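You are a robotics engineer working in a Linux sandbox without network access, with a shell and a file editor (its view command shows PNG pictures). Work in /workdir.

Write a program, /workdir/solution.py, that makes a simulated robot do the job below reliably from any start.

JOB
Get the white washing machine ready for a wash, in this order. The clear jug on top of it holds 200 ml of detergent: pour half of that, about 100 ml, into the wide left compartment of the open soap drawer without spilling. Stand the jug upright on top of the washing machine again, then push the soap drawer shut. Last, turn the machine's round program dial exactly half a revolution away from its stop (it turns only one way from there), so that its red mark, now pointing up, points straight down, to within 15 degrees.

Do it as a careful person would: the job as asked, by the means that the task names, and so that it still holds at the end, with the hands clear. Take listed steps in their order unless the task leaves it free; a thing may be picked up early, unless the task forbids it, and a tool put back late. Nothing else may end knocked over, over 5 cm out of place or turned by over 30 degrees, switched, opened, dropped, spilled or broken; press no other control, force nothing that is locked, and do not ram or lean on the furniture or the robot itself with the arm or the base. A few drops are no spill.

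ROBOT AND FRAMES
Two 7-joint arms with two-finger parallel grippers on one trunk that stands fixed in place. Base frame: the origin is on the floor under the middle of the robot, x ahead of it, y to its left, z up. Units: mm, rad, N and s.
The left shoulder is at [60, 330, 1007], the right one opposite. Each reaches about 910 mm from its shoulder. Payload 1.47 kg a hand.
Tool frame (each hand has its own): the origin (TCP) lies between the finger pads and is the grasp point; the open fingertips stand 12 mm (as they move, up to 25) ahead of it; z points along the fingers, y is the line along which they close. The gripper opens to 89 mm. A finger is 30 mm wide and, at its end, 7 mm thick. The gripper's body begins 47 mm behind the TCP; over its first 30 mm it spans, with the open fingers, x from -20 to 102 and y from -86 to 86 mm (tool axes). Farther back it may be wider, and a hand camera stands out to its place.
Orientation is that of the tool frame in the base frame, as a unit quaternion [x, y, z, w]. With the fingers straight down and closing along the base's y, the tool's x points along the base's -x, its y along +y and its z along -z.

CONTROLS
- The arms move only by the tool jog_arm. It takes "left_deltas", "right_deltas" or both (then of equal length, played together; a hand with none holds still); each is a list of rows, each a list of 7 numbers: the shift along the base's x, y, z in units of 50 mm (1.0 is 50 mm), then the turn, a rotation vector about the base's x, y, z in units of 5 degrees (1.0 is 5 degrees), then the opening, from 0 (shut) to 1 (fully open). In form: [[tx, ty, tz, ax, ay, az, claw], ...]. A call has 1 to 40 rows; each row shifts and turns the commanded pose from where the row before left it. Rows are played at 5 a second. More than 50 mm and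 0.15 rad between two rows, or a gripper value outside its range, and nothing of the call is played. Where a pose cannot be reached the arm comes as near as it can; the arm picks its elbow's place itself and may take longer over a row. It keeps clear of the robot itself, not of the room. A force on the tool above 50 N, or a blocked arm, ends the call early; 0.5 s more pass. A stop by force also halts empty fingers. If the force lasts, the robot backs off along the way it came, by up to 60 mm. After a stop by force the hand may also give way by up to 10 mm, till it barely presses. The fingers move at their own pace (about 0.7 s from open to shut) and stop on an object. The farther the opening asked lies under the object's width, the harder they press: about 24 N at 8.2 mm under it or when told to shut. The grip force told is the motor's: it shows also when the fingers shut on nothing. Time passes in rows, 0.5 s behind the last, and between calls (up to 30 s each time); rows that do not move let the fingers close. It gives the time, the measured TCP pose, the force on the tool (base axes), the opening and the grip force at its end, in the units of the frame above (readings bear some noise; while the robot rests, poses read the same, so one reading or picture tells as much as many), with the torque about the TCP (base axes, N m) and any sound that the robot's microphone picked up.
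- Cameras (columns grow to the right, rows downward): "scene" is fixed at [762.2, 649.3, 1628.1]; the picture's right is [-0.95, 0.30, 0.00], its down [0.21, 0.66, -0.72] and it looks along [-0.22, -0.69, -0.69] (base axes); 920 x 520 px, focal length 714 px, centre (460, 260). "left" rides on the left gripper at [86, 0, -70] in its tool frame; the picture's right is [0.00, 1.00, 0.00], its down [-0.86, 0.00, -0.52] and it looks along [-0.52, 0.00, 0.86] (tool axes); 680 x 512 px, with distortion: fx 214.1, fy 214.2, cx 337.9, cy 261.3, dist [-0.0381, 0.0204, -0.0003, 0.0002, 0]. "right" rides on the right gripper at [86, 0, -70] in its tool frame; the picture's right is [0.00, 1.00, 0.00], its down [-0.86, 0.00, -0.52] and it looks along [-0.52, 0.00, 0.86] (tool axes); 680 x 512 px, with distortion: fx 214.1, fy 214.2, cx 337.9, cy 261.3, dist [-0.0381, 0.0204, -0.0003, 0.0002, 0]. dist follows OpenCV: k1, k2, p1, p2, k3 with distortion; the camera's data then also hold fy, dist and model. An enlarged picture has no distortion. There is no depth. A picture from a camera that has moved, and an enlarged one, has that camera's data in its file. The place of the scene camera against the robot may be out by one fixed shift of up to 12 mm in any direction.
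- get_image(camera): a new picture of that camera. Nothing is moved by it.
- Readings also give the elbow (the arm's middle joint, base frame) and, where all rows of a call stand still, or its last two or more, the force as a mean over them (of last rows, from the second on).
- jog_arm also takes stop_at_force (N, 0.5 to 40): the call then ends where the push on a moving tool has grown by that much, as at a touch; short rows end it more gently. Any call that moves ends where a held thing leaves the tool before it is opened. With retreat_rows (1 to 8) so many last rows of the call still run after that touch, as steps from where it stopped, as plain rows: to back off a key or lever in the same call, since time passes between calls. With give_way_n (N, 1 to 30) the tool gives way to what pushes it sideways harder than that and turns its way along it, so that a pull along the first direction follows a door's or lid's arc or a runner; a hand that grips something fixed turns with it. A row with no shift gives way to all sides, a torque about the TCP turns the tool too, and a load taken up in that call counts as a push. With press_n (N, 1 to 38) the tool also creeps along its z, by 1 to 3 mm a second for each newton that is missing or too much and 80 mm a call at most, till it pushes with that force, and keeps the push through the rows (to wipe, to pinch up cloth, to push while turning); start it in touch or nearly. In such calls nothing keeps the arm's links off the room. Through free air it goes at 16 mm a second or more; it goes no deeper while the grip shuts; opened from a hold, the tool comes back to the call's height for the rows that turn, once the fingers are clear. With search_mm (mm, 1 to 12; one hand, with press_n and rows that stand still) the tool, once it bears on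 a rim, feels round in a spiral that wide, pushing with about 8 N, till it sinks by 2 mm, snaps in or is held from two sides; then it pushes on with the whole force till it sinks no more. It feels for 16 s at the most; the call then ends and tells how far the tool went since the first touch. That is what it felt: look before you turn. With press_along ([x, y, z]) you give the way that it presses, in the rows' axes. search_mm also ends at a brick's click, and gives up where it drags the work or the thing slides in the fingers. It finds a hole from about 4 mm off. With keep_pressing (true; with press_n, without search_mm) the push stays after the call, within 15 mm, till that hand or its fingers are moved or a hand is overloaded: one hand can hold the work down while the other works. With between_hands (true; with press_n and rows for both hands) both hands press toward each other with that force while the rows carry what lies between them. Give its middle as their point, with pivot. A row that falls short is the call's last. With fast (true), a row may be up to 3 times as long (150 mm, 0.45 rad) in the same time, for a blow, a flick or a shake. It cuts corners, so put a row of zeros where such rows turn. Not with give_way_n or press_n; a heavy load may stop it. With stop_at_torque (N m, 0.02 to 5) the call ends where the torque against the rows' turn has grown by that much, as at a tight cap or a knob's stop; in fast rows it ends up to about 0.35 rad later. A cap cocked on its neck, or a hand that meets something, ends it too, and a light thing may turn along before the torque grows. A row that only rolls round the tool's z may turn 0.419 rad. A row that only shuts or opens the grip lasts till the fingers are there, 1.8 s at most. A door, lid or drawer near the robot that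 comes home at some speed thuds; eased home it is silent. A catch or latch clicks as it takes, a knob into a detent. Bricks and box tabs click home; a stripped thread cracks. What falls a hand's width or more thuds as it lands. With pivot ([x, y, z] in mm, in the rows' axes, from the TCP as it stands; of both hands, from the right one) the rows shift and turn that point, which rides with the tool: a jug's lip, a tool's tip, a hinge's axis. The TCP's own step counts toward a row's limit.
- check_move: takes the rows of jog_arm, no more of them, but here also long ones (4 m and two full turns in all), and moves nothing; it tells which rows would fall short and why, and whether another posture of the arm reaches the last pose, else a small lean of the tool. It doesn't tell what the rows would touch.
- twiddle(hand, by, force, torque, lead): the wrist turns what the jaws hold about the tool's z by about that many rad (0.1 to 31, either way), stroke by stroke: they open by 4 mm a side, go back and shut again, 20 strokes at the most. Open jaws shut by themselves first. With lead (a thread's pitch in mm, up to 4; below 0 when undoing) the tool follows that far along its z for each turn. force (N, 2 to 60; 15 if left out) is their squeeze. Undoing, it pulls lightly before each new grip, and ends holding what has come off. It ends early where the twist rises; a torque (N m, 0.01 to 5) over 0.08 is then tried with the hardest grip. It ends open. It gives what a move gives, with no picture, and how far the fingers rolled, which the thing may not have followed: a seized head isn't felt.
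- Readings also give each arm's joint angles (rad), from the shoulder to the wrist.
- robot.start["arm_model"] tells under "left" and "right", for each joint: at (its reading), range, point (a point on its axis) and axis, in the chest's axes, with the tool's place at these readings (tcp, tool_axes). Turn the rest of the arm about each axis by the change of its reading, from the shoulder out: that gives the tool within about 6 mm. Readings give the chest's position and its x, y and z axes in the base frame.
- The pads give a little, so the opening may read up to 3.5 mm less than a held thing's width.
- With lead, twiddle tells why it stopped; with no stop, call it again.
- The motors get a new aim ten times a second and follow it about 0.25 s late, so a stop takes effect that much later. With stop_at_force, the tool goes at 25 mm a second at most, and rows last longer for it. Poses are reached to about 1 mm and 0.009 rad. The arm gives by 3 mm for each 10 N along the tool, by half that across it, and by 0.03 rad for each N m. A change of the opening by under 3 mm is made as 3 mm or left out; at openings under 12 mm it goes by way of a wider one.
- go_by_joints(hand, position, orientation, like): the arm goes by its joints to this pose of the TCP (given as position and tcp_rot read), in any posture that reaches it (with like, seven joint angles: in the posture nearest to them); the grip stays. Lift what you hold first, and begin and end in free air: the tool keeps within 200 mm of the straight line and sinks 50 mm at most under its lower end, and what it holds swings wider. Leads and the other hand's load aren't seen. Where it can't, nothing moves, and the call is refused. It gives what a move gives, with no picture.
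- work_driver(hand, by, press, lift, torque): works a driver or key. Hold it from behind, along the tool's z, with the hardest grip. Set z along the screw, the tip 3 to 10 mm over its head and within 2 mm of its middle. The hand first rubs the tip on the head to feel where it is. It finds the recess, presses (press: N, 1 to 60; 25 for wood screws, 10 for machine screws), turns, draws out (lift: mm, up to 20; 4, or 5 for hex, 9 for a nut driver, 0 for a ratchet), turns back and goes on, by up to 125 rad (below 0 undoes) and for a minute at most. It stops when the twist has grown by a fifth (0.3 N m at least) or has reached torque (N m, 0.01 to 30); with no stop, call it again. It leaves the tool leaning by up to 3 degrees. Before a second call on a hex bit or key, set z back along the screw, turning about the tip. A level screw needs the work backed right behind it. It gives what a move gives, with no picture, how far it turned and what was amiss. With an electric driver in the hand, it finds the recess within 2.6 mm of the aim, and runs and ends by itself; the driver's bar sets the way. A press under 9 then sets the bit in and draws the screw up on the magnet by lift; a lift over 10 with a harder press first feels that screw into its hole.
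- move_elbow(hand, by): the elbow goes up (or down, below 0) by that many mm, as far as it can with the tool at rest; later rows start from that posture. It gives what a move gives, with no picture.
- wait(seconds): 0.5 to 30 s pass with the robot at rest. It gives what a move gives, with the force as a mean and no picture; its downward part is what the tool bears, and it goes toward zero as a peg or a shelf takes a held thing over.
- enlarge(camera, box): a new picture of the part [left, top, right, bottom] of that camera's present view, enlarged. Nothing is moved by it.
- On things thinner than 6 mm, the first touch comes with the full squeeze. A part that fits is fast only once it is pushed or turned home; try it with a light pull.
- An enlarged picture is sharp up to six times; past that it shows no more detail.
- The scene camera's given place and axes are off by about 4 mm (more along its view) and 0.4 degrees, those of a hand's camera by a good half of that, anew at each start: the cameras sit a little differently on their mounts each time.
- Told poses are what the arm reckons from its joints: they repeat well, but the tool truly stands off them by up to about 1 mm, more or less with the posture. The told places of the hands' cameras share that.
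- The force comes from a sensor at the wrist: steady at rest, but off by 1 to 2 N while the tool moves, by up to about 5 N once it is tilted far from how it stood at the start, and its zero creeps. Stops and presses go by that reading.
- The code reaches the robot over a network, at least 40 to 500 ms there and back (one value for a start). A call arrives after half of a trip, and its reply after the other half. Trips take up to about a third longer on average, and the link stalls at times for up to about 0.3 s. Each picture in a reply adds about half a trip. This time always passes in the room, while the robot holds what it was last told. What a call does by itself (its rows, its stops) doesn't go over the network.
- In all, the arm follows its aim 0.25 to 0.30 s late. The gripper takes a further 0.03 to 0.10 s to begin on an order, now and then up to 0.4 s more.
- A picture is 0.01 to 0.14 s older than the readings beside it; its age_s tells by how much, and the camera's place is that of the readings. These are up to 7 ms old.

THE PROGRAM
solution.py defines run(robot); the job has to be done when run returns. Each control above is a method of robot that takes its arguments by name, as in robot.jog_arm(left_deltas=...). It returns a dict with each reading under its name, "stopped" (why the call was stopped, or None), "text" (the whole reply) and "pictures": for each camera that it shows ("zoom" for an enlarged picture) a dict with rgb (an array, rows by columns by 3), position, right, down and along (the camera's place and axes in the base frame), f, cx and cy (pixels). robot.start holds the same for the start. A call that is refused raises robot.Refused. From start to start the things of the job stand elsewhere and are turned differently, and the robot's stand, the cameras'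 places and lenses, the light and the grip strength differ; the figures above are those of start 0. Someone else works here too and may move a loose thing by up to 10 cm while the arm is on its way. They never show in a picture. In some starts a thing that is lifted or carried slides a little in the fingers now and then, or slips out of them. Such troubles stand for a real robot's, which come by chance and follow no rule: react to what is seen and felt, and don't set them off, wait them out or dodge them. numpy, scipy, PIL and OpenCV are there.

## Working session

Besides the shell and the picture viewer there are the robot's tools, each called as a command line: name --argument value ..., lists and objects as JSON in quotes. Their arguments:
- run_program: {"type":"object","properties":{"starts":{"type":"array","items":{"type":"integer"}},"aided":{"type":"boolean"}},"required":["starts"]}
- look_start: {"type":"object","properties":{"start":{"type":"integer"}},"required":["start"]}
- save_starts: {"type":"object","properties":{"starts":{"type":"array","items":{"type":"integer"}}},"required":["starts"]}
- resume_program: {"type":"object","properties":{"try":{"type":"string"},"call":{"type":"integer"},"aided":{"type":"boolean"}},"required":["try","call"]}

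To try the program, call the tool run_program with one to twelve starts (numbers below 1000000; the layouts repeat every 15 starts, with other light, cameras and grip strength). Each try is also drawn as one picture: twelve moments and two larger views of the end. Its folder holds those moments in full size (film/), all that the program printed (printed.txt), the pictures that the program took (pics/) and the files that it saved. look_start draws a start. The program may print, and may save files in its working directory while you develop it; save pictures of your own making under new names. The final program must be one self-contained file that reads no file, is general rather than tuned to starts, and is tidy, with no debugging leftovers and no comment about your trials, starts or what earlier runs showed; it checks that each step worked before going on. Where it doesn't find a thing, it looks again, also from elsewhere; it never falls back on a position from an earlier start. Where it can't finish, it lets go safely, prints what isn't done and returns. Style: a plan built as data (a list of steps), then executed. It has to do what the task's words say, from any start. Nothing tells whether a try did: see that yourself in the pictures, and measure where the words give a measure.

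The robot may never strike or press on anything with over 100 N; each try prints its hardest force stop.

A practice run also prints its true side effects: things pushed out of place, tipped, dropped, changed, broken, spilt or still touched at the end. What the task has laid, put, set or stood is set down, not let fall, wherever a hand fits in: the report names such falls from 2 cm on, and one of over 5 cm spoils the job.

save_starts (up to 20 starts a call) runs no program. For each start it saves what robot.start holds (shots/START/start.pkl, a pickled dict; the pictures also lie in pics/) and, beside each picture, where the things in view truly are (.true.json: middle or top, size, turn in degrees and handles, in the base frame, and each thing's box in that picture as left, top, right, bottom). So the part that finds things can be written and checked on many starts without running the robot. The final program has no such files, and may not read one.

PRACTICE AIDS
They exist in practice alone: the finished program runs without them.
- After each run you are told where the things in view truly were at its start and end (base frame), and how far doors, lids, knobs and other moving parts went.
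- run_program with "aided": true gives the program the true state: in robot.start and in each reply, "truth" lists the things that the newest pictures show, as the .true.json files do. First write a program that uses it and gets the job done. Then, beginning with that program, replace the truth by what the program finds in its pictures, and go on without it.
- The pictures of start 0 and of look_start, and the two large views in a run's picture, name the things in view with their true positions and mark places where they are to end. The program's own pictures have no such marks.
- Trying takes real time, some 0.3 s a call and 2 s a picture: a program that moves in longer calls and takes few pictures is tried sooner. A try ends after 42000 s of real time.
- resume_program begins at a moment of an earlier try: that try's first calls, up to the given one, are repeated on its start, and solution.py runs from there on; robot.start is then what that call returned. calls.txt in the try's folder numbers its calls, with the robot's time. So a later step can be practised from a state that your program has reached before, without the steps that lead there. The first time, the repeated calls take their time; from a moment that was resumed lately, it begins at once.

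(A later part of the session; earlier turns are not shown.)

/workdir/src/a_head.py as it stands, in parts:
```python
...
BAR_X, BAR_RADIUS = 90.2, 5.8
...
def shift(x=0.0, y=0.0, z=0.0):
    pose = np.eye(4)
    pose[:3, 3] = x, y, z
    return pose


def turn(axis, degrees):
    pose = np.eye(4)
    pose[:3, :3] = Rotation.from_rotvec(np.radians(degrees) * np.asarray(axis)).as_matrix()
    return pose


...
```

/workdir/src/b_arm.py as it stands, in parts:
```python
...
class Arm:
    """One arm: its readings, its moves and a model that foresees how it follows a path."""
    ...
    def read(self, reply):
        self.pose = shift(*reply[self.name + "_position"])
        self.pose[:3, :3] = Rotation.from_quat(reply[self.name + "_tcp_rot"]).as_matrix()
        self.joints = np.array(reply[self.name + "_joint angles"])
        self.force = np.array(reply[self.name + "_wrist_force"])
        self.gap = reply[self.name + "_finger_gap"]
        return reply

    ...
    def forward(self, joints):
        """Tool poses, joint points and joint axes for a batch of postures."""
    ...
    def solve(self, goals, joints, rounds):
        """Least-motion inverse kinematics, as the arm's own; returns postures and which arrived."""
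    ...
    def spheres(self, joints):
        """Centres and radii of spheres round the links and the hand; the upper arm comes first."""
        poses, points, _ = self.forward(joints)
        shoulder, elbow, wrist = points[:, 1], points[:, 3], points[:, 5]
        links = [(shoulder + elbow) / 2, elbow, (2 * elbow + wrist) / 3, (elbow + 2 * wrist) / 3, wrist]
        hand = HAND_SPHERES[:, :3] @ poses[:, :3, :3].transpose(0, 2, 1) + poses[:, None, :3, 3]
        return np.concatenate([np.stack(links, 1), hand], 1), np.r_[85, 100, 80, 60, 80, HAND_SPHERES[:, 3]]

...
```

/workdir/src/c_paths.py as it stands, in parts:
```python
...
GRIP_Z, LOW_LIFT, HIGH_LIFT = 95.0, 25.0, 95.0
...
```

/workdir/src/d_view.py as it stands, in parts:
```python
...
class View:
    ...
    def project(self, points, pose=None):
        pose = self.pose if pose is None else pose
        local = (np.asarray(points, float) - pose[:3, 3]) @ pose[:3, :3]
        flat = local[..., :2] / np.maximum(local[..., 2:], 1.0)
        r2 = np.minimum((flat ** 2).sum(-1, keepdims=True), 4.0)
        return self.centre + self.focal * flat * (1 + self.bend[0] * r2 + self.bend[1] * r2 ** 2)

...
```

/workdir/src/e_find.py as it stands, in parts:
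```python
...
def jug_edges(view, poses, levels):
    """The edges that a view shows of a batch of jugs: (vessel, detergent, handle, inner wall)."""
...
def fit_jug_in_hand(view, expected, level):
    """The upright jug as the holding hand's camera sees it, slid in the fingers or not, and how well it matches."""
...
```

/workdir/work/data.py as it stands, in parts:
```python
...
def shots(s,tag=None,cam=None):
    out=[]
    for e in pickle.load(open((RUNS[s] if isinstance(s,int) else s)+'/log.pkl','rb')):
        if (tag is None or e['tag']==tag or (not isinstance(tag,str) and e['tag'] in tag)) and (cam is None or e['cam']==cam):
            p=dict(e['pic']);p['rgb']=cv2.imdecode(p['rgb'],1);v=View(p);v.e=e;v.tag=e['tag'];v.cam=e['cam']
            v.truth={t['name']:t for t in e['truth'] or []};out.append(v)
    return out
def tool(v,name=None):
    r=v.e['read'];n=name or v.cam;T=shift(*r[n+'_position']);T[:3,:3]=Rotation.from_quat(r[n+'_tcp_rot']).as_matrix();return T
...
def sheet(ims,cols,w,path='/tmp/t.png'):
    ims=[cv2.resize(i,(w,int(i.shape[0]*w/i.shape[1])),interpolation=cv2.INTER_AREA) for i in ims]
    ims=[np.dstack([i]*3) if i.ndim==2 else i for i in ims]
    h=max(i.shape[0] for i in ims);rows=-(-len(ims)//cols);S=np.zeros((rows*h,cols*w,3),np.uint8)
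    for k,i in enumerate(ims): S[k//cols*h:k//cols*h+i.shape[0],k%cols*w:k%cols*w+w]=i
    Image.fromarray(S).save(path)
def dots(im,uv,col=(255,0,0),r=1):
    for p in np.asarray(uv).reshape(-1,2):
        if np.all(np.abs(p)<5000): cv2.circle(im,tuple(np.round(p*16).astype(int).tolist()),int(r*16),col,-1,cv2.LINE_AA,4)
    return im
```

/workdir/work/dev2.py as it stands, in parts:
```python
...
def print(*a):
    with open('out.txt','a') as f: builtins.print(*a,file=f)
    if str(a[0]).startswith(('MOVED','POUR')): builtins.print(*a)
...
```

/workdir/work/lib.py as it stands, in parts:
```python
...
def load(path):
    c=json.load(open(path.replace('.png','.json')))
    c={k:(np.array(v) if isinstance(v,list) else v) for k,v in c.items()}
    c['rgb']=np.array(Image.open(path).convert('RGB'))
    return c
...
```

```bash
cd /workdir; cat runs/023_start42/out.txt | cut -c1-200 | head -60; python work/rep.py 023
```

```text
  4 t4 spot_drawer  [399.83 -96.58  -0.72] 
  5 t4 fit_machine  ([564.51 -96.47  -0.56 161.  ], 0.66, 0.59) 
  6 t4 fit_machine  ([564.34 -96.71  -0.22 159.  ], 0.60, 0.74) 
 10 t10 spot_jug  [757.58  72.1  850.  ] 
 11 t10 fit_jug  [747.5  77.3] ml 201 q0.68 yaw -73.0 h0.47 
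 12 t10 fit_jug  [748.1  68.3] ml 200 q0.68 yaw -76.0 h0.76 
 13 t10 fit_jug  [756.7  80.8] ml 203 q0.75 yaw -72.0 h0.80 
 13 t10 see_jug  [747.8  72.8 850. ] yaw -72.0 tilt 0.0 
   swing 14 left ['begin', 'go', 'park'] [-0.22 -0.95 -0.27  2.11 -0.24  1.96  1.09] dq 0.02
 14 t18 begin  (left, way 0.00 [None]) 
   swing 15 right ['begin', 'go', 'park'] [-0.45 -0.91 -0.19  2.12 -0.16  1.92  0.95] dq 0.03
 15 t24 begin  (right, way 0.00 [None]) 
   swing 17 right ['begin', 'fetch_jug', 'take_jug'] [-1.38  0.82  2.1   2.34 -1.84  0.59  1.31] dq 0.03
 17 t31 begin  (right, way -0.41 [245]) 
 19 t32 fit_jug  [753.8  69.3] ml 198 q0.57 yaw -74.0 h0.85 
 19 t32 see_jug  [753.8  69.3 850. ] yaw -74.0 tilt 0.0 
 21 t35 fit_jug  [753.5  68.6] ml 200 q0.58 yaw -74.0 h0.84 
 21 t35 see_jug  [753.5  68.6 850. ] yaw -74.0 tilt 0.0 
 23 t37 fit_jug  [753.5  69.8] ml 199 q0.59 yaw -73.0 h0.64 
 23 t37 see_jug  [753.5  69.8 850. ] yaw -73.0 tilt 0.0 
 25 t42 take_hold  True 
 27 t48 fit_level  [461.2  85.3 951.6] yaw -0.0 tilt 3.4 ml 201 q0.71 
   swing 28 left ['begin', 'level_readings', 'measure'] [ 0.48 -0.91 -1.34  2.03  0.5   2.12 -0.21] dq 0.43
 28 t55 begin  (left, way 0.78 [80]) 
 31 t61 fit_level  [463.2  77.9 945.1] yaw -0.0 tilt 2.8 ml 199 q0.81 
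 31 t61 measure  199.17 
 32 t61 fit_jug_in_hand  ([457.1  76.  941.7] yaw -116.4 tilt 2.7, 0.39) 
 32 t61 follow_slide  False 
 40 t101 drain (79.43) None 
 41 t101 fit_level  [461.9  94.6 953.3] yaw 0.1 tilt 8.8 ml 78 q0.70 
   swing 42 left ['begin', 'level_readings', 'measure'] [ 0.45 -0.85 -1.35  2.02  0.52  2.14 -0.25] dq 0.01
 42 t106 begin  (left, way 0.78 [80]) 
 45 t112 fit_level  [461.4  79.2 942. ] yaw 0.1 tilt 8.9 ml 63 q0.75 
   swing 46 left ['begin', 'level_readings', 'measure'] [ 0.39 -1.13 -1.35  2.2   0.56  1.93 -1.63] dq 0.08
 46 t118 begin  (left, way 0.78 [100]) 
 49 t126 fit_level  [451.   80.3 941.4] yaw 0.1 tilt 8.8 ml 72 q0.75 
 49 t126 measure  71.54 
 50 t126 fit_jug_in_hand  ([453.6  75.5 939.3] yaw -119.7 tilt 9.7, 0.39) 
 50 t126 follow_slide  True 
 52 t137 fit_jug_in_hand  ([758.7  70.1 872.3] yaw -72.7 tilt 1.6, 0.40) 
 52 t137 follow_slide  False 
   >> 54 jog_arm ['set_down'] stopped in row 11 (right hand): the force on the tool changed by as much as was asked; the commanded pose now 
    set down at [ 0.16 -0.16  6.06] grip [91.2 -3.7 96. ] yaw 104.4 tilt 104.7
 58 t150 fit_jug  [758.3  72.6] ml 55 q0.43 yaw -74.0 h0.65 
 59 t150 fit_jug  [761.8  76.4] ml 69 q0.69 yaw -72.0 h0.79 
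 59 t150 see_jug  [758.3  72.6 850. ] yaw -72.0 tilt 0.0 
   swing 61 left ['begin', 'go', 'park'] [ 0.18 -1.06 -0.37  2.08 -0.36  2.06  1.39] dq 0.06
 61 t158 begin  (left, way 0.00 [None]) 
   swing 62 right ['begin', 'go', 'park'] [-0.26 -0.94 -0.26  2.11 -0.22  1.95  1.07] dq 0.01
 62 t163 begin  (right, way 0.00 [None]) 
   swing 63 right ['begin', 'shut_drawer'] [ 0.13 -0.34  0.99  2.02 -0.61  1.    1.41] dq 0.02
   swing 65 right ['begin', 'shut_drawer'] [ 1.64  0.29 -0.27  1.55 -0.98  1.74  1.95] dq 0.04
 65 t175 begin  (right, way 0.00 [None]) 
 67 t178 detergent_in_drawer  0.86 
   >> 70 jog_arm ['shut_drawer'] heard: click
   >> 70 jog_arm ['shut_drawer'] stopped in row 16 (right hand): the force on the tool changed by as much as was asked; the commanded pose now 
 73 t195 seen_slide  0.00 
   swing 76 left ['begin', 'turn_dial'] [-0.16  0.4   1.35  2.04 -2.1   1.42  2.09] dq 0.05
 76 t206 begin  (left, way 0.00 [0, 0]) 
 78 t209 fit_dial  ([566.2 -99.9 779.6] yaw -0.4 tilt 0.0, 1.02) 
31: 228q31 201q71 200q66 =199 h2.6q40 slid TIP79.38 9q26 117q71 118q67 =117 h0.9q40 TIP80.64 9q35 98q73 100q67 =100 h0.5q40 h0.7q42 down3.83 blue0.84 slide2.00 dq1.05 m-0.65 dq0.99 m87.63 dq1.03 m179.57 t371.3
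32: 212q74 201q66 =200 h1.4q41 TIP79.30 109q76 106q67 =106 h1.4q40 h5.1q47 slid down3.65 blue1.00 slide1.00 dq0.99 m0.14 dq0.98 m86.71 dq0.98 m179.57 t239.9
34: 199q76 202q67 =202 h0.4q42 TIP79.16 107q78 108q66 =108 h0.5q43 h1.1q42 down2.48 [60 jog_arm ['shut_drawer'] right hand out of reach, approached as far as the arm can: row ] [62 jog_arm ['clear_hands'] right hand out of reach, approached as far as the arm can: row ] t168.7
35: NOJUG MISS NOJUG MISS 201q62 204q75 =203 h1.3q44 TIP79.08 83q66 85q77 =84 h1.0q42 h1.0q46 down0.87 blue0.73 slide-5.00 dq0.98 m-0.23 dq1.00 m87.28 dq1.02 m179.62 t285.4
36: 222q51 203q79 203q76 =202 h0.7q42 TIP79.13 107q50 109q74 =109 h0.8q42 h0.7q50 down1.48 blue0.93 slide-5.00 dq1.02 m-0.43 dq0.94 m87.95 dq0.99 m-179.06 t267.7
38: 210q67 203q77 =202 h1.1q42 TIP79.15 114q69 115q75 =114 h3.8q45 slid TIP79.79 96q69 97q74 =97 h1.5q47 h1.9q46 down3.78 blue1.00 slide2.00 dq1.04 m-0.14 dq0.94 m87.44 dq0.99 m179.62 t275.7
39: 239q48 201q68 201q73 =201 h1.5q41 TIP79.26 116q56 106q66 =105 h0.8q43 h2.8q40 down6.33 blue0.93 slide-3.00 dq1.01 m-0.22 dq0.93 m87.32 dq0.99 m179.62 t236.2
40: 205q64 201q70 =201 h2.5q42 TIP79.25 109q65 108q68 =107 h4.4q43 slid h2.4q50 down6.78 blue1.00 slide-1.00 dq0.82 m5.12 dq0.89 m86.48 dq0.96 m179.62 t222.7
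41: 210q75 227q63 201q67 =200 h0.3q45 TIP79.31 113q75 107q61 =107 h0.3q41 h0.4q43 down2.14 blue0.89 slide-8.00 dq0.98 m-0.81 dq0.88 m88.82 dq0.91 m-178.96 t265.9
42: 201q71 199q81 =199 h2.7q39 TIP79.43 78q70 63q75 72q75 =71 h9.7q39 slid h1.6q40 down6.06 blue0.86 slide0.00 dq1.02 m-0.43 dq0.99 m86.81 dq1.03 m179.50 t258.1
44: 215q72 199q61 200q68 =200 h1.0q44 TIP79.35 109q77 102q65 =102 h1.2q46 h1.6q44 down2.96 blue1.00 slide0.00 dq0.87 m-0.12 dq0.88 m87.73 dq0.97 m-179.35 t233.0
45: 193q51 203q78 =202 h0.9q42 TIP79.16 37q35 109q79 108q76 =107 h0.6q39 h1.1q44 down0.68 blue0.95 slide-1.00 dq1.03 m-0.38 dq0.99 m86.99 dq1.03 m179.62 t245.6
```

```bash
cd /workdir; cat > /tmp/a.py <<'E'
exec(open('/workdir/work/data.py').read())
S=shots('runs/023_start35','see_jug')
ims=[]
for v in S[:13]:
    if v.e['n'] in(19,34,49,51,11,12):
        im=v.rgb.copy();J=shift(666,-122,850)@turn(Z,148)
        for e in jug_edges(v,J[None],np.array([38.])): dots(im,v.project(e[0].mean(1)))
        ims.append(im);print(v.e['n'],v.rgb.shape)
sheet(ims,3,520)
E
python /tmp/a.py; for r in 019 020 021 022; do echo $r; python work/rep.py $r; done
```

```text
11 (513, 680, 3)
12 (513, 680, 3)
19 (513, 680, 3)
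34 (513, 680, 3)
49 (513, 680, 3)
51 (513, 680, 3)
019
1: h1.1q51 down2.13 t164.6
020
0: h8.6q52 down4.63 NOJUG t313.2
1: h0.9q54 down1.13 t309.5
021
15: 202q58 t53.7
18: down4.14 turned 228q48 t107.0
22: 173q53 t56.8
28: down2.01 turned 213q49 t98.1
022
15: 158q54 203q64 203q57 =202 h5.5q39 slid TIP79.15 123q58 129q59 =128 h0.8q35 TIP81.06 102q55 100q59 =100 h2.6q35 h6.4q40 slid down4.16 blue0.92 slide-2.00 dq1.04 m-0.10 dq1.00 m88.09 dq1.02 m180.00 t296.4
18: down3.64 turned 252q44 174q36 172q38 203q52 =202 h0.7q44 TIP79.15 9q42 102q50 104q53 =104 h4.2q43 slid h2.1q47 down7.39 blue0.96 slide-3.00 dq1.06 m-0.06 dq1.00 m87.63 dq1.04 m179.43 t327.0
22: 222q59 201q46 200q50 =199 h0.5q38 TIP79.37 102q64 101q47 =101 h1.9q36 h1.9q41 down4.78 blue0.86 slide0.00 dq1.00 m-0.50 dq0.91 m87.81 dq0.93 m179.65 t275.3
28: down-0.51 turned 209q50 204q70 =204 h0.7q38 TIP79.01 116q58 114q72 =113 h0.5q41 TIP79.60 94q55 101q68 =100 h1.0q39 h0.8q40 down0.25 blue0.96 slide-1.00 dq0.85 m4.93 dq0.93 m87.28 dq0.95 m179.45 t310.2
```

View /tmp/t.png

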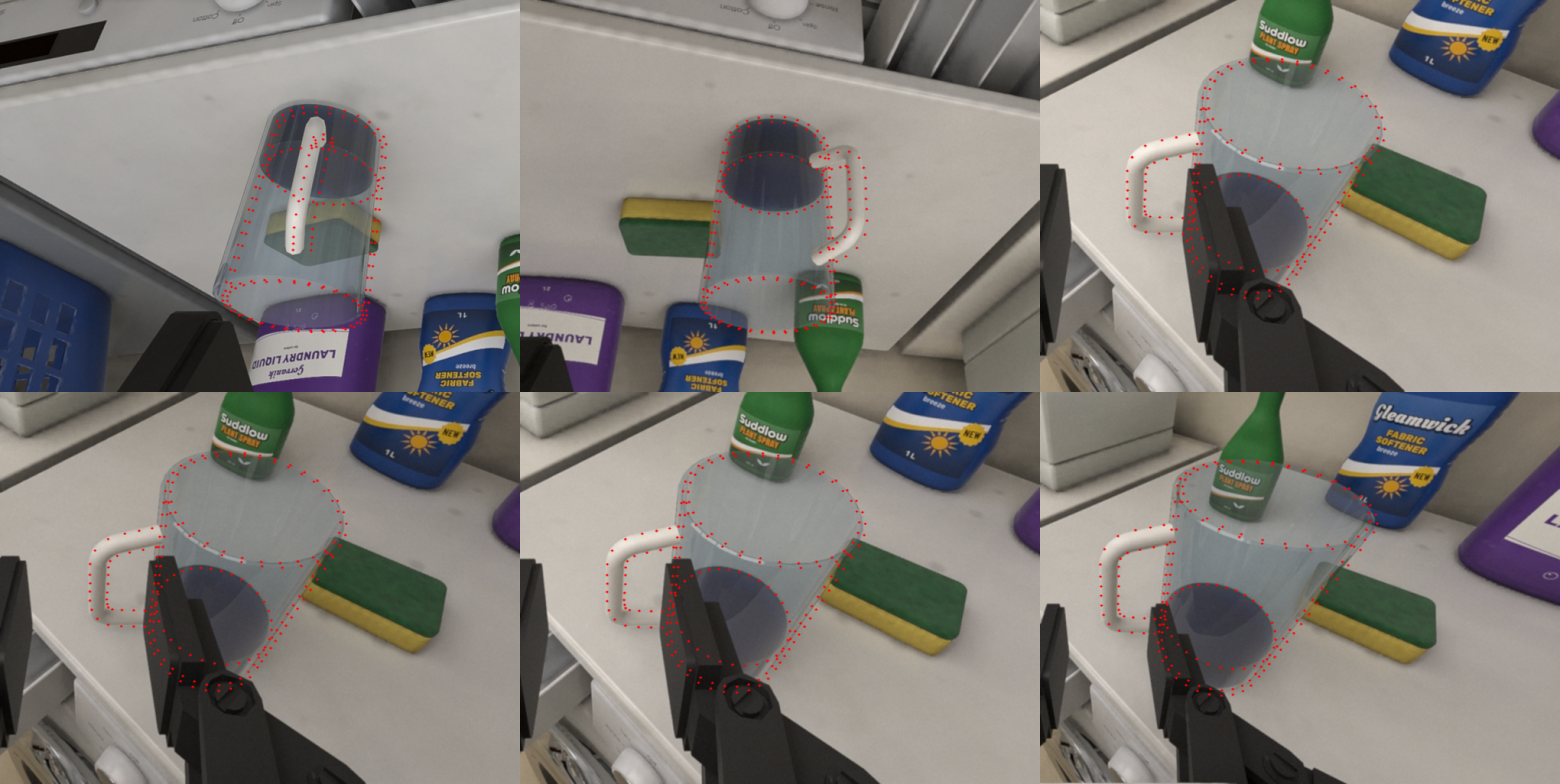

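```bash
cd /workdir; nproc; cat > /tmp/b.py <<'E'
exec(open('/workdir/work/data.py').read())
import re
from multiprocessing import Pool
def one(r):
    txt=open(r+'/out.txt').read();out=[]
    tips=re.findall(r'drain \((\S+)\)',txt);ms=re.findall(r'measure +(\S+) \n',txt)
    ms=[m for m in re.findall(r't\d+ measure +([\d.]+)',txt)]
    b=re.findall(r'way -?[\d.]+ \[(\d+)\]',txt)[0]
    for v in shots(r,'follow_slide'):
        x=v.e['extra'];T=tool(v)@np.linalg.inv(x['grip'])
        s,q=fit_jug_in_hand(v,T,x['level'])
        rv=np.degrees(Rotation.from_matrix((np.linalg.inv(T)@s)[:3,:3]).as_rotvec())
        up=np.degrees(s[2,:2])
        out.append(f"rv{rv.round(1)} noseDown {up[0]:.1f} bar{(np.linalg.inv(T)@s@shift(BAR_X,0,GRIP_Z))[:3,3].round(0)-(90,0,95)}")
    g=shots(r,'follow_slide')[0].e['extra']['grip']
    return f"{r[5:]} b{b} {v.cam} gz{g[:3,2].round(2)} tips {tips} ml {ms}\n     "+'\n     '.join(out[:-1])
for o in Pool(4).map(one,sorted(glob.glob('runs/02[23]_*'))): print(o)
E
OMP_NUM_THREADS=1 python /tmp/b.py
```

```text
2
022_start15 b180 right gz[-0.16 -0.9  -0.41] tips ['79.15', '81.06'] ml ['202.62', '128.51', '100.27']
     rv[ 4.7 -2.1 -9.3] noseDown 1.8 bar[-2.  1. -3.]
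     rv[ 0.  -0.1  0.1] noseDown 0.7 bar[-2.  0. -3.]
     rv[ 2.2 -0.7  2. ] noseDown 0.8 bar[-3.  1. -3.]
022_start18 b90 left gz[-0.16 -0.9  -0.41] tips ['79.15'] ml ['202.58', '104.14']
     rv[-0.6 -0.5 -1. ] noseDown 0.5 bar[ 0. -2.  0.]
     rv[ 3.8 -1.5  2. ] noseDown 1.8 bar[ 0. -2. -3.]
022_start22 b180 left gz[-0.16 -0.9  -0.41] tips ['79.37'] ml ['199.81', '101.10']
     rv[-0.8 -0.1 -1. ] noseDown 0.3 bar[ 0. -1. -4.]
     rv[ 1.8 -0.4 -0.4] noseDown 0.4 bar[ 0. -3. -5.]
022_start28 b245 right gz[-0.16  0.9  -0.41] tips ['79.01', '79.60'] ml ['204.35', '113.70', '100.58']
     rv[ 0.4 -0.4  1.4] noseDown 0.7 bar[1. 2. 1.]
     rv[ 0.3 -0.2  1.1] noseDown 0.3 bar[2. 2. 1.]
     rv[ 1.1 -0.9  2.4] noseDown 0.6 bar[-1.  3.  2.]
023_start31 b90 left gz[-0.16 -0.9  -0.41] tips ['79.38', '80.64'] ml ['199.80', '117.64', '100.20']
     rv[ 1.3 -1.9 -3.4] noseDown 2.0 bar[ 1. -0.  0.]
     rv[ 0.4 -0.3  0.6] noseDown 0.4 bar[ 1. -0.  0.]
     rv[ 0.2 -0.7  0.2] noseDown 0.8 bar[1. 0. 1.]
023_start32 b180 left gz[-0.16 -0.9  -0.41] tips ['79.30'] ml ['200.72', '106.15']
     rv[-0.5 -1.2 -0.7] noseDown 1.3 bar[ 0. -1.  0.]
     rv[ 0.5 -1.1  2.6] noseDown 1.2 bar[ 0. -1. -4.]
023_start34 b115 left gz[-0.16 -0.9  -0.41] tips ['79.16'] ml ['202.48', '108.14']
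     rv[-0.   0.1 -1. ] noseDown -0.3 bar[-1. -2.  2.]
     rv[-0.4 -0.3 -1.2] noseDown 0.4 bar[ 0. -2.  3.]
023_start35 b180 right gz[-0.17 -0.96 -0.21] tips ['79.08'] ml ['203.51', '84.72']
     rv[-0.1 -1.4 -1.1] noseDown 1.3 bar[ 2. -2.  0.]
     rv[-0.1 -1.1 -0.9] noseDown 0.9 bar[ 2. -2.  0.]
023_start36 b180 right gz[-0.16 -0.9  -0.41] tips ['79.13'] ml ['202.88', '109.45']
     rv[ 1.  -1.3  0.6] noseDown 1.3 bar[ 3. -2.  5.]
     rv[ 0.3 -0.5  0.5] noseDown 0.7 bar[ 2. -2.  5.]
023_start38 b245 right gz[-0.16  0.9  -0.41] tips ['79.15', '79.79'] ml ['202.64', '114.54', '97.42']
     rv[ 0.9 -1.1  1.9] noseDown 0.9 bar[ 0.  3. -2.]
     rv[-3.4 -1.1 -1.3] noseDown 1.3 bar[ 1.  2. -4.]
     rv[ 0.9 -1.   0.7] noseDown 1.0 bar[ 0.  3. -3.]
023_start39 b145 left gz[-0.16 -0.9  -0.41] tips ['79.26'] ml ['201.21', '105.68']
     rv[ 1.1 -1.   0.7] noseDown 0.9 bar[1. 0. 3.]
     rv[-0.6  0.2 -0.3] noseDown -0.2 bar[ 1. -1.  2.]
023_start40 b90 left gz[-0.16 -0.9  -0.41] tips ['79.25'] ml ['201.36', '107.81']
     rv[-1.  -2.  -1.3] noseDown 2.3 bar[ 0. -3.  0.]
     rv[ 3.9 -2.4  1.6] noseDown 2.3 bar[ 0. -3. -2.]
023_start41 b180 left gz[-0.16 -0.9  -0.41] tips ['79.31'] ml ['200.68', '107.50']
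     rv[-0.4 -0.1 -0.8] noseDown 0.2 bar[ 1. -2.  0.]
     rv[-0.2 -0.  -0.9] noseDown 0.3 bar[ 1. -2.  0.]
023_start42 b245 right gz[-0.16  0.9  -0.41] tips ['79.43'] ml ['199.17', '71.54']
     rv[-2.6 -0.7 -1. ] noseDown 0.7 bar[ 2. -0. -1.]
     rv[-9.1 -2.6 -5.4] noseDown 2.9 bar[ 1.  1. -2.]
023_start44 b180 left gz[-0.16 -0.9  -0.41] tips ['79.35'] ml ['200.17', '102.50']
     rv[-0.7 -0.5 -0. ] noseDown 0.7 bar[1. 1. 3.]
     rv[-1.5 -0.3  0.6] noseDown 0.2 bar[1. 2. 2.]
023_start45 b180 right gz[-0.16 -0.9  -0.41] tips ['79.16'] ml ['202.55', '107.93']
     rv[-0.5 -0.7 -1.3] noseDown 0.7 bar[ 2. -1.  2.]
     rv[-0.7 -0.5 -1.2] noseDown 0.4 bar[ 1. -1.  1.]
```

```bash
cd /workdir; cat runs/002_start0/calls.txt | head -20; grep -n "check_move" -B3 -A6 runs/002_start0/solution.py | head -60; cut -c1-600 runs/002_start0/printed.txt | head -40; ls runs/002_start0
```

```text
1 0.3 s enlarge
2 0.9 s enlarge
3 1.5 s enlarge
4 2.2 s enlarge
5 2.8 s enlarge
6 6.0 s wait
7 8.9 s wait
8 11.8 s wait
9 14.7 s wait
10 15.2 s check_move
11 16.7 s jog_arm
13-    for i in range(4):
14-        r=robot.wait(seconds=2); print(r['text'])
15-    print(r)
16:    r=robot.check_move(right_deltas=[[8,3,-2,0,0,0,1],[2,0,0,0,0,0,1]]); print(r)
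17-    r=robot.jog_arm(right_deltas=[[0.2,0,0,0,0,0,1]]*3); print(r['text'], r['pictures'].keys())
18-    pickle.dump(out,open('out.pkl','wb'))
['stopped', 'text', 'time_s', 'left_position', 'left_tcp_rot', 'left_wrist_force', 'left_wrist_torque', 'left_finger_gap', 'left_grip_force', 'left_joint angles', 'left_elbow', 'right_position', 'right_tcp_rot', 'right_wrist_force', 'right_wrist_torque', 'right_finger_gap', 'right_grip_force', 'right_joint angles', 'right_elbow', 'chest position', 'chest axes', 'truth', 'pictures', 'arm_model']
[{'name': 'water jug', 'centre': [816.0, 8.0, 925.0], 'size': [150.0, 101.0, 150.0], 'yaw': -177.0, 'tilt': 0, 'foot_top_z': [850.0, 1000.0]}, {'name': 'washing machine soap drawer', 'centre': [537.0, 35.0, 770.0], 'handles': [[432.0, 40.0, 751.0]], 'moves': 'slides', 'axis': [-1.0, 0.0, 0.0], 'now': 160.0, 'shut_open': [0.0, 200.0]}, {'name': 'washing machine top', 'top': [895.0, -150.0, 850.0], 'size': [580.0, 530.0], 'yaw': -90.0}, {'name': 'washing machine program dial', 'centre': [606.0, -145.0, 776.0], 'handles': [[604.0, -145.0, 776.0]], 'moves': 'turns', 'axis': [1.0, 0.0, 0.0], 'pivot
3.06 times; it has an f, cx and cy of its own
jug zoom {'position': array([ 762.2,  649.3, 1628.1]), 'right': array([-0.9526,  0.3043,  0.    ]), 'down': array([ 0.21  ,  0.6575, -0.7236]), 'along': array([-0.2202, -0.6892, -0.6903]), 'f': 2185.1, 'cx': 1071.8, 'cy': 30.6, 'age_s': 0.058, 'rgb': (520, 920, 3)}
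drawer zoom {'position': array([ 762.2,  649.3, 1628.1]), 'right': array([-0.9526,  0.3043,  0.    ]), 'down': array([ 0.21  ,  0.6575, -0.7236]), 'along': array([-0.2202, -0.6892, -0.6903]), 'f': 1857.3, 'cx': 408.0, 'cy': -26.0, 'age_s': 0.11, 'rgb': (520, 920, 3)}
dial zoom {'position': array([ 278.7, -144.8, 1164. ]), 'right': array([3.e-03, 1.e+00, 8.e-04]), 'down': array([ 0.8565, -0.003 ,  0.5162]), 'along': array([ 5.162e-01, -8.000e-04, -8.565e-01]), 'f': 2190.1, 'cx': 318.3, 'cy': -89.1, 'age_s': 0.034, 'rgb': (513, 680, 3)}
jugr zoom {'position': array([ 278.7, -144.8, 1164. ]), 'right': array([3.1e-03, 1.0e+00, 8.0e-04]), 'down': array([ 0.8565, -0.003 ,  0.5162]), 'along': array([ 5.162e-01, -8.000e-04, -8.565e-01]), 'f': 1068.0, 'cx': -0.4, 'cy': -445.4, 'age_s': 0.023, 'rgb': (513, 680, 3)}
hand zoom {'position': array([ 762.2,  649.3, 1628.1]), 'right': array([-0.9526,  0.3043,  0.    ]), 'down': array([ 0.21  ,  0.6575, -0.7236]), 'along': array([-0.2202, -0.6892, -0.6903]), 'f': 1857.3, 'cx': -190.0, 'cy': 416.0, 'age_s': 0.084, 'rgb': (520, 920, 3)}
time_s: 6.0
left_position: [357.4, 160.3, 1093.5]
left_tcp_rot: [0.0, 1.0, 0.0, 0.0]
left_wrist_force: [-0.1, -0.1, 0.0]
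left_mean force: [0.01, -0.03, -0.01]
left_wrist_torque: [0.02, -0.01, 0.0]
left_finger_gap: 88.7
left_grip_force: 0.1
left_joint angles: [1.096, -0.515, -0.428, 2.108, -0.206, 1.508, -2.409]
left_elbow: [32.9, 431.0, 1285.9]
right_position: [363.9, -145.1, 1094.0]
right_tcp_rot: [0.0, 1.0, 0.001, 0.0]
right_wrist_force: [0.1, 0.0, 0.0]
right_mean force: [0.04, 0.0, -0.06]
right_wrist_torque: [0.0, 0.02, 0.0]
right_finger_gap: 88.7
right_grip_force: 0.1
right_joint angles: [1.021, -0.447, -0.363, 2.075, -0.155, 1.487, -2.438]
right_elbow: [33.1, -410.0, 1292.1]
chest position: [0.1, 0.0, 1007.0]
chest axes: [[1.0, 0.0, 0.0], [0.0, 1.0, 0.0], [0.0, 0.0, 1.0]]
time_s: 8.9
left_position: [357.4, 160.3, 1093.5]
left_tcp_rot: [0.0, 1.0, 0.0, 0.0]
left_wrist_force: [0.1, -0.1, 0.1]
left_mean force: [0.05, -0.04, 0.0]
left_wrist_torque: [0.01, 0.02, 0.0]
left_finger_gap: 88.7
left_grip_force: 0.0
left_joint angles: [1.096, -0.515, -0.428, 2.108, -0.206, 1.508, -2.409]
left_elbow: [32.9, 431.0, 1285.9]
right_position: [363.9, -145.1, 1094.0]
calls.txt
film
film.png
out.pkl
pics
printed.txt
solution.py
```

```bash
cd /workdir; sed -n 100,140p runs/002_start0/printed.txt | cut -c1-1200; cat > solution.py <<'E'
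import numpy as np
def run(robot):
    print({k:v for k,v in robot.start.items() if 'joint' in k or 'position' in k or 'rot' in k})
    for rows in ([[-0.5,0,-1,0,0,0,1]],[[-3.8,0,-4,0,0,0,1],[1,0,-2,0,0,0,1]],[[8,0,0,0,0,0,1],[8,0,0,0,0,0,1]],[[0,0,-0.1,0,0,0,1]]*40):
        r=robot.check_move(right_deltas=rows)
        print({k:v for k,v in r.items() if k in('text','stopped') or not any(w in k for w in ('left_','right_','chest'))})
    r=robot.wait(seconds=0.5);print(r['time_s'])
E
```

```text
left_finger_gap: 88.7
left_grip_force: 0.1
left_joint angles: [1.096, -0.515, -0.428, 2.108, -0.206, 1.508, -2.41]
left_elbow: [32.9, 431.0, 1285.9]
right_position: [394.5, -145.0, 1093.6]
right_tcp_rot: [0.001, 1.0, 0.001, 0.0]
right_wrist_force: [-0.4, 0.0, 0.1]
right_wrist_torque: [-0.01, -0.05, 0.0]
right_finger_gap: 88.7
right_grip_force: 0.1
right_joint angles: [1.016, -0.358, -0.414, 2.002, -0.141, 1.47, -2.501]
right_elbow: [47.8, -390.1, 1297.9]
right joints allow a turn about the tool's z of: [5.76, -1.571]
chest position: [0.1, 0.0, 1007.0]
chest axes: [[1.0, 0.0, 0.0], [0.0, 1.0, 0.0], [0.0, 0.0, 1.0]] dict_keys([])
```

resume_program --try "023_start34" --call 59

```text
start 34: the program ran to its end; ended at 167 s after 5 calls; force stops 0; side effects: none; picture: runs/024_start34/film.png
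truly, at the start (base frame, mm): water jug middle [626.0, -30.0, 925.0], turned 42.0 degrees; washing machine soap drawer middle [437.0, 36.0, 770.0], slid to 160.0 (shut 0.0, open 200.0); washing machine top top [795.0, -150.0, 850.0], turned -90.0 degrees; washing machine program dial middle [506.0, -145.0, 776.0], turned to 0.0 degrees (shut 0.0, open 315.0); towel warmer button middle [682.0, 300.0, 868.0], slid to -0.0 (shut 0.0, open 3.0)
truly, at the end (base frame, mm): water jug middle [626.0, -30.0, 925.0], turned 42.0 degrees; washing machine soap drawer middle [437.0, 36.0, 770.0], slid to 160.0 (shut 0.0, open 200.0); washing machine top top [795.0, -150.0, 850.0], turned -90.0 degrees; washing machine program dial middle [506.0, -145.0, 776.0], turned to 0.0 degrees (shut 0.0, open 315.0)
truly, parts that move: washing machine soap drawer slides from 0 (shut) to 200 (open) mm: 160 at the start, 160 to 160 on the way, 160 at the end; washing machine program dial turns from 0 (shut) to 315 (open) degrees: 0 at the start, 0 to 0 on the way, 0 at the end; towel warmer button slides from 0 (shut) to 3 (open) mm: -0 at the start, -0 to -0 on the way, -0 at the end; towel warmer lid turns from 0 (shut) to 95 (open) degrees: -0 at the start, -0 to -0 on the way, -0 at the end; washing machine power button slides from 0 (shut) to 2 (open) mm: -0 at the start, -0 to -0 on the way, -0 at the end; washing machine start button slides from 0 (shut) to 2 (open) mm: -0 at the start, -0 to -0 on the way, -0 at the end
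{'left_position': [171.1, 480.4, 1171.3], 'left_tcp_rot': [0.709, 0.705, 0.002, -0.001], 'left_joint angles': [-0.216, -0.949, -0.269, 2.105, -0.239, 1.953, 1.098], 'right_position': [298.7, 50.3, 1130.1], 'right_tcp_rot': [0.813, -0.225, 0.518, 0.144], 'right_joint angles': [1.648, 0.099, -0.145, 1.772, -0.979, 1.843, 2.056], 'chest position': [0.1, -0.0, 1007.2]}
{'stopped': None, 'text': 'every row is in reach', 'every row is in reach': '', 'pictures': {}}
{'stopped': None, 'text': 'right hand would fall short: row 1, 2 (row 1: the arm would meet the other arm; short by 132.0 mm and 0.0 rad; no clear posture reaches the last pose from here; it does with the tool turned by [0.087, -0.052, 0.244] rad about the base axes)', 'right hand would fall short': 'row 1, 2 (row 1: the arm would meet the other arm; short by 132.0 mm and 0.0 rad; no clear posture reaches the last pose from here; it does with the tool turned by [0.087, -0.052, 0.244] rad about the base axes)', 'pictures': {}}
{'stopped': None, 'text': 'right hand would fall short: row 2 (row 2: the arm is stretched; short by 369.0 mm and 0.0 rad; no clear posture reaches the last pose from here)', 'right hand would fall short': 'row 2 (row 2: the arm is stretched; short by 369.0 mm and 0.0 rad; no clear posture reaches the last pose from here)', 'pictures': {}}
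{'stopped': None, 'text': 'right hand would fall short: row 36, 37, 38, 39, 40 (row 36: the arm would meet the other arm; short by 5.0 mm and 0.0 rad; no clear posture reaches the last pose from here; it does with the tool turned by [0.087, -0.052, 0.244] rad about the base axes)', 'right hand would fall short': 'row 36, 37, 38, 39, 40 (row 36: the arm would meet the other arm; short by 5.0 mm and 0.0 rad; no clear posture reaches the last pose from here; it does with the tool turned by [0.087, -0.052, 0.244] rad about the base axes)', 'pictures': {}}
166.5
```

```bash
cd /workdir; cat > /tmp/c.py <<'E'
exec(open('/workdir/work/data.py').read())
class Rb: start=pickle.load(open('/workdir/shots/4/start.pkl','rb'))
L,R=Arm(Rb,'left'),Arm(Rb,'right');L.other,R.other=R,L
L.joints=np.array([-0.216, -0.949, -0.269, 2.105, -0.239, 1.953, 1.098]);q=np.array([[1.648, 0.099, -0.145, 1.772, -0.979, 1.843, 2.056]])
T=R.forward(q)[0]
print(L.points)
for dz in range(0,-181,-30):
    q,ok=R.solve(shift(z=dz)@T,q,10)
c,r=R.spheres(q);o,_=L.spheres(L.joints[None]);P=L.forward(L.joints[None])[1][0]
print(c[0],r);print(P)
print('others',(np.linalg.norm(c[0][:,None]-o[0][:7],axis=-1)-r[:,None]-r[:7]).min(1))
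print('shoulder centre dist - r',np.linalg.norm(c[0]-P[1],axis=-1)-r)
print('column',np.linalg.norm(c[0][:,:2]-P[1][:2],axis=-1)-r)
E
python /tmp/c.py
```

```text
[[  59.9  330.1 1007. ]
 [  59.9  330.1 1007. ]
 [  21.7  404.9 1287.7]
 [  60.6  372.6 1301.6]
 [ 318.9  159.7 1407.8]
 [ 318.9  159.7 1407.8]
 [ 376.4  109.9 1310.8]]
[[  60.85 -263.29 1140.09]
 [  61.81 -196.68 1273.17]
 [  74.49  -94.83 1216.87]
 [  87.18    7.02 1160.56]
 [  99.87  108.87 1104.26]
 [ 106.87  165.83 1054.42]
 [ 143.34  143.81 1034.56]
 [ 174.37  125.08 1017.65]
 [ 209.28  104.    998.63]
 [ 232.56   89.95  985.95]
 [ 228.72   39.7   975.44]
 [ 275.19  116.78  975.32]
 [ 271.51   66.59 1059.66]
 [ 234.92   88.63 1050.89]
 [ 209.52  103.79  954.34]] [ 85. 100.  80.  60.  80.  56.  50.  52.  52.  45.  22.  22.  28.  20.  26.]
[[  59.9   330.1  1007.  ]
 [  59.9   330.1  1007.  ]
 [-172.73  279.1  1177.68]
 [-146.96  299.05 1218.76]
 [ 102.82  444.72 1418.04]
 [ 102.82  444.72 1418.04]
 [ 171.03  479.51 1321.44]]
others [417.85 340.64 271.87 192.56  85.9   78.46 129.98 167.07 211.3  247.88 303.57 292.53 291.45 258.91 254.51]
shoulder centre dist - r [523.13 490.21 394.15 298.76 164.95 121.32 155.97 183.05 219.12 251.52 315.38 282.73 314.03 281.44 250.36]
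column [508.39 426.78 345.18 264.23 144.81 114.86 154.12 182.81 218.99 250.77 313.9  281.07 309.96 278.23 245.3 ]
```

```bash
cd /workdir; cat >> /tmp/c.py <<'E'
print((np.linalg.norm(c[0][:,None]-o[0][:7],axis=-1)-r[:,None]-r[:7]).round(0)[3:7])
res=[]
for run in sorted(glob.glob('runs/02[23]_*')):
    best=(1e9,)
    for e in pickle.load(open(run+'/log.pkl','rb')):
        a,b=(A.spheres(np.array(e['read'][A.name+'_joint angles'])[None])[0][0] for A in (L,R))
        d=np.linalg.norm(a[:,None]-b,axis=-1)-r[:,None]-r
        best=min(best,(d.min().round(),e['tag'],np.unravel_index(d.argmin(),d.shape)))
    print(run,best)
E
python /tmp/c.py | tail -21
```

```text
column [508.39 426.78 345.18 264.23 144.81 114.86 154.12 182.81 218.99 250.77 313.9  281.07 309.96 278.23 245.3 ]
[[193. 219. 253. 319. 368. 428. 414.]
 [ 86. 152. 181. 248. 300. 355. 332.]
 [ 78. 174. 204. 270. 322. 373. 345.]
 [130. 227. 254. 314. 359. 405. 376.]]
runs/022_start15 (np.float64(200.0), 'shut_drawer', (np.int64(0), np.int64(5)))
runs/022_start18 (np.float64(224.0), 'find_machine', (np.int64(11), np.int64(10)))
runs/022_start22 (np.float64(80.0), 'level_readings', (np.int64(4), np.int64(2)))
runs/022_start28 (np.float64(121.0), 'shut_drawer', (np.int64(0), np.int64(5)))
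runs/023_start31 (np.float64(184.0), 'shut_drawer', (np.int64(0), np.int64(5)))
runs/023_start32 (np.float64(123.0), 'level_readings', (np.int64(7), np.int64(11)))
runs/023_start34 (np.float64(223.0), 'find_machine', (np.int64(11), np.int64(10)))
runs/023_start35 (np.float64(78.0), 'shut_drawer', (np.int64(0), np.int64(4)))
runs/023_start36 (np.float64(139.0), 'shut_drawer', (np.int64(0), np.int64(5)))
runs/023_start38 (np.float64(123.0), 'shut_drawer', (np.int64(0), np.int64(5)))
runs/023_start39 (np.float64(114.0), 'level_readings', (np.int64(5), np.int64(1)))
runs/023_start40 (np.float64(223.0), 'lookouts', (np.int64(11), np.int64(10)))
runs/023_start41 (np.float64(64.0), 'level_readings', (np.int64(4), np.int64(1)))
runs/023_start42 (np.float64(120.0), 'shut_drawer', (np.int64(0), np.int64(4)))
runs/023_start44 (np.float64(91.0), 'level_readings', (np.int64(5), np.int64(2)))
runs/023_start45 (np.float64(202.0), 'shut_drawer', (np.int64(0), np.int64(5)))
```

```bash
cd /workdir; for r in 022_start15 022_start18 023_start31 023_start38 023_start40 023_start32 023_start39; do echo $r; grep -h "fit_level\|fit_jug_in_hand\|drain \|take_hold" runs/$r/out.txt | sed 's/\[.*\]//; s/yaw [-0-9.]* //' | tr '\n' '|' | cut -c1-900; echo; done
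```

```text
022_start15
 25 t43 take_hold  True | 27 t50 fit_level   tilt 9.5 ml 158 q0.54 | 31 t62 fit_level   tilt 6.0 ml 203 q0.64 | 35 t74 fit_level   tilt 6.1 ml 203 q0.57 | 36 t74 fit_jug_in_hand  ( 170.0 tilt 5| 45 t113 drain (79.15) None | 46 t113 fit_level   tilt 1.7 ml 123 q0.58 | 50 t124 fit_level   tilt 1.1 ml 129 q0.59 | 51 t124 fit_jug_in_hand  ( 179.0 tilt 1| 59 t164 drain (81.06) None | 60 t164 fit_level   tilt 3.3 ml 102 q0.55 | 64 t176 fit_level   tilt 3.9 ml 100 q0.59 | 65 t176 fit_jug_in_hand  ( -178.0 tilt 3| 67 t185 fit_jug_in_hand  ( -171.0 tilt 7|

022_start18
 21 t35 take_hold  True | 47 t96 take_hold  True | 49 t101 fit_level   tilt 3.1 ml 252 q0.44 | 53 t115 fit_level   tilt 1.9 ml 174 q0.36 | 57 t128 fit_level   tilt 2.0 ml 172 q0.38 | 61 t145 fit_level   tilt 1.6 ml 203 q0.52 | 62 t145 fit_jug_in_hand  ( 89.0 tilt 1| 70 t183 drain (79.15) None | 71 t183 fit_level   tilt 8.9 ml 9 q0.42 | 75 t200 fit_level   tilt 5.6 ml 102 q0.50 | 79 t212 fit_level   tilt 5.4 ml 104 q0.53 | 80 t212 fit_jug_in_hand  ( 91.0 tilt 5| 82 t222 fit_jug_in_hand  ( 97.0 tilt 3|

023_start31
 25 t48 take_hold  True | 27 t53 fit_level   tilt 3.5 ml 228 q0.31 | 31 t71 fit_level   tilt 3.3 ml 201 q0.71 | 35 t88 fit_level   tilt 3.5 ml 200 q0.66 | 36 t88 fit_jug_in_hand  ( tilt 2.6, 0.40) | 44 t130 drain (79.38) None | 45 t130 fit_level   tilt 7.1 ml 9 q0.26 | 49 t146 fit_level   tilt 1.4 ml 117 q0.71 | 53 t163 fit_level   tilt 1.8 ml 118 q0.67 | 54 t163 fit_jug_in_hand  ( tilt 0.9, 0.40) | 62 t206 drain (80.64) None | 63 t206 fit_level   tilt 4.2 ml 9 q0.35 | 67 t223 fit_level   tilt 1.7 ml 98 q0.73 | 71 t238 fit_level   tilt 1.2 ml 100 q0.67 | 72 t238 fit_jug_in_hand  ( tilt 0.5, 0.40) | 74 t248 fit_jug_in_hand  ( tilt 0.7, 0.42) |

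023_start38
 25 t39 take_hold  True | 27 t45 fit_level   tilt 1.2 ml 210 q0.67 | 31 t58 fit_level   tilt 1.8 ml 203 q0.77 | 32 t58 fit_jug_in_hand  ( tilt 1.1, 0.42) | 40 t97 drain (79.15) None | 41 t97 fit_level   tilt 3.4 ml 114 q0.69 | 45 t108 fit_level   tilt 4.2 ml 115 q0.75 | 46 t108 fit_jug_in_hand  ( tilt 3.8, 0.45) | 54 t148 drain (79.79) None | 55 t148 fit_level   tilt 1.5 ml 96 q0.69 | 59 t158 fit_level   tilt 1.9 ml 97 q0.74 | 60 t158 fit_jug_in_hand  ( tilt 1.5, 0.47) | 62 t168 fit_jug_in_hand  ( tilt 1.9, 0.46) |

023_start40
 25 t37 take_hold  True | 27 t44 fit_level   tilt 1.6 ml 205 q0.64 | 31 t58 fit_level   tilt 5.1 ml 201 q0.70 | 32 t58 fit_jug_in_hand  ( tilt 2.5, 0.42) | 40 t96 drain (79.25) None | 41 t96 fit_level   tilt 3.4 ml 109 q0.65 | 45 t109 fit_level   tilt 4.9 ml 108 q0.68 | 46 t109 fit_jug_in_hand  ( tilt 4.4, 0.43) | 48 t119 fit_jug_in_hand  ( tilt 2.4, 0.50) |

023_start32
 25 t41 take_hold  True | 27 t48 fit_level   tilt 2.0 ml 212 q0.74 | 31 t64 fit_level   tilt 4.4 ml 201 q0.66 | 32 t64 fit_jug_in_hand  ( tilt 1.4, 0.41) | 40 t104 drain (79.30) None | 41 t104 fit_level   tilt 1.6 ml 109 q0.76 | 45 t118 fit_level   tilt 2.4 ml 106 q0.67 | 46 t118 fit_jug_in_hand  ( tilt 1.4, 0.40) | 48 t129 fit_jug_in_hand  ( tilt 5.1, 0.47) |

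023_start39
 25 t35 take_hold  True | 27 t41 fit_level   tilt 2.8 ml 239 q0.48 | 31 t56 fit_level   tilt 4.8 ml 201 q0.68 | 35 t70 fit_level   tilt 1.8 ml 201 q0.73 | 36 t70 fit_jug_in_hand  ( tilt 1.5, 0.41) | 44 t108 drain (79.26) None | 45 t108 fit_level   tilt 2.0 ml 116 q0.56 | 49 t122 fit_level   tilt 3.5 ml 106 q0.66 | 50 t122 fit_jug_in_hand  ( tilt 0.8, 0.43) | 52 t132 fit_jug_in_hand  ( tilt 2.8, 0.40) |
```

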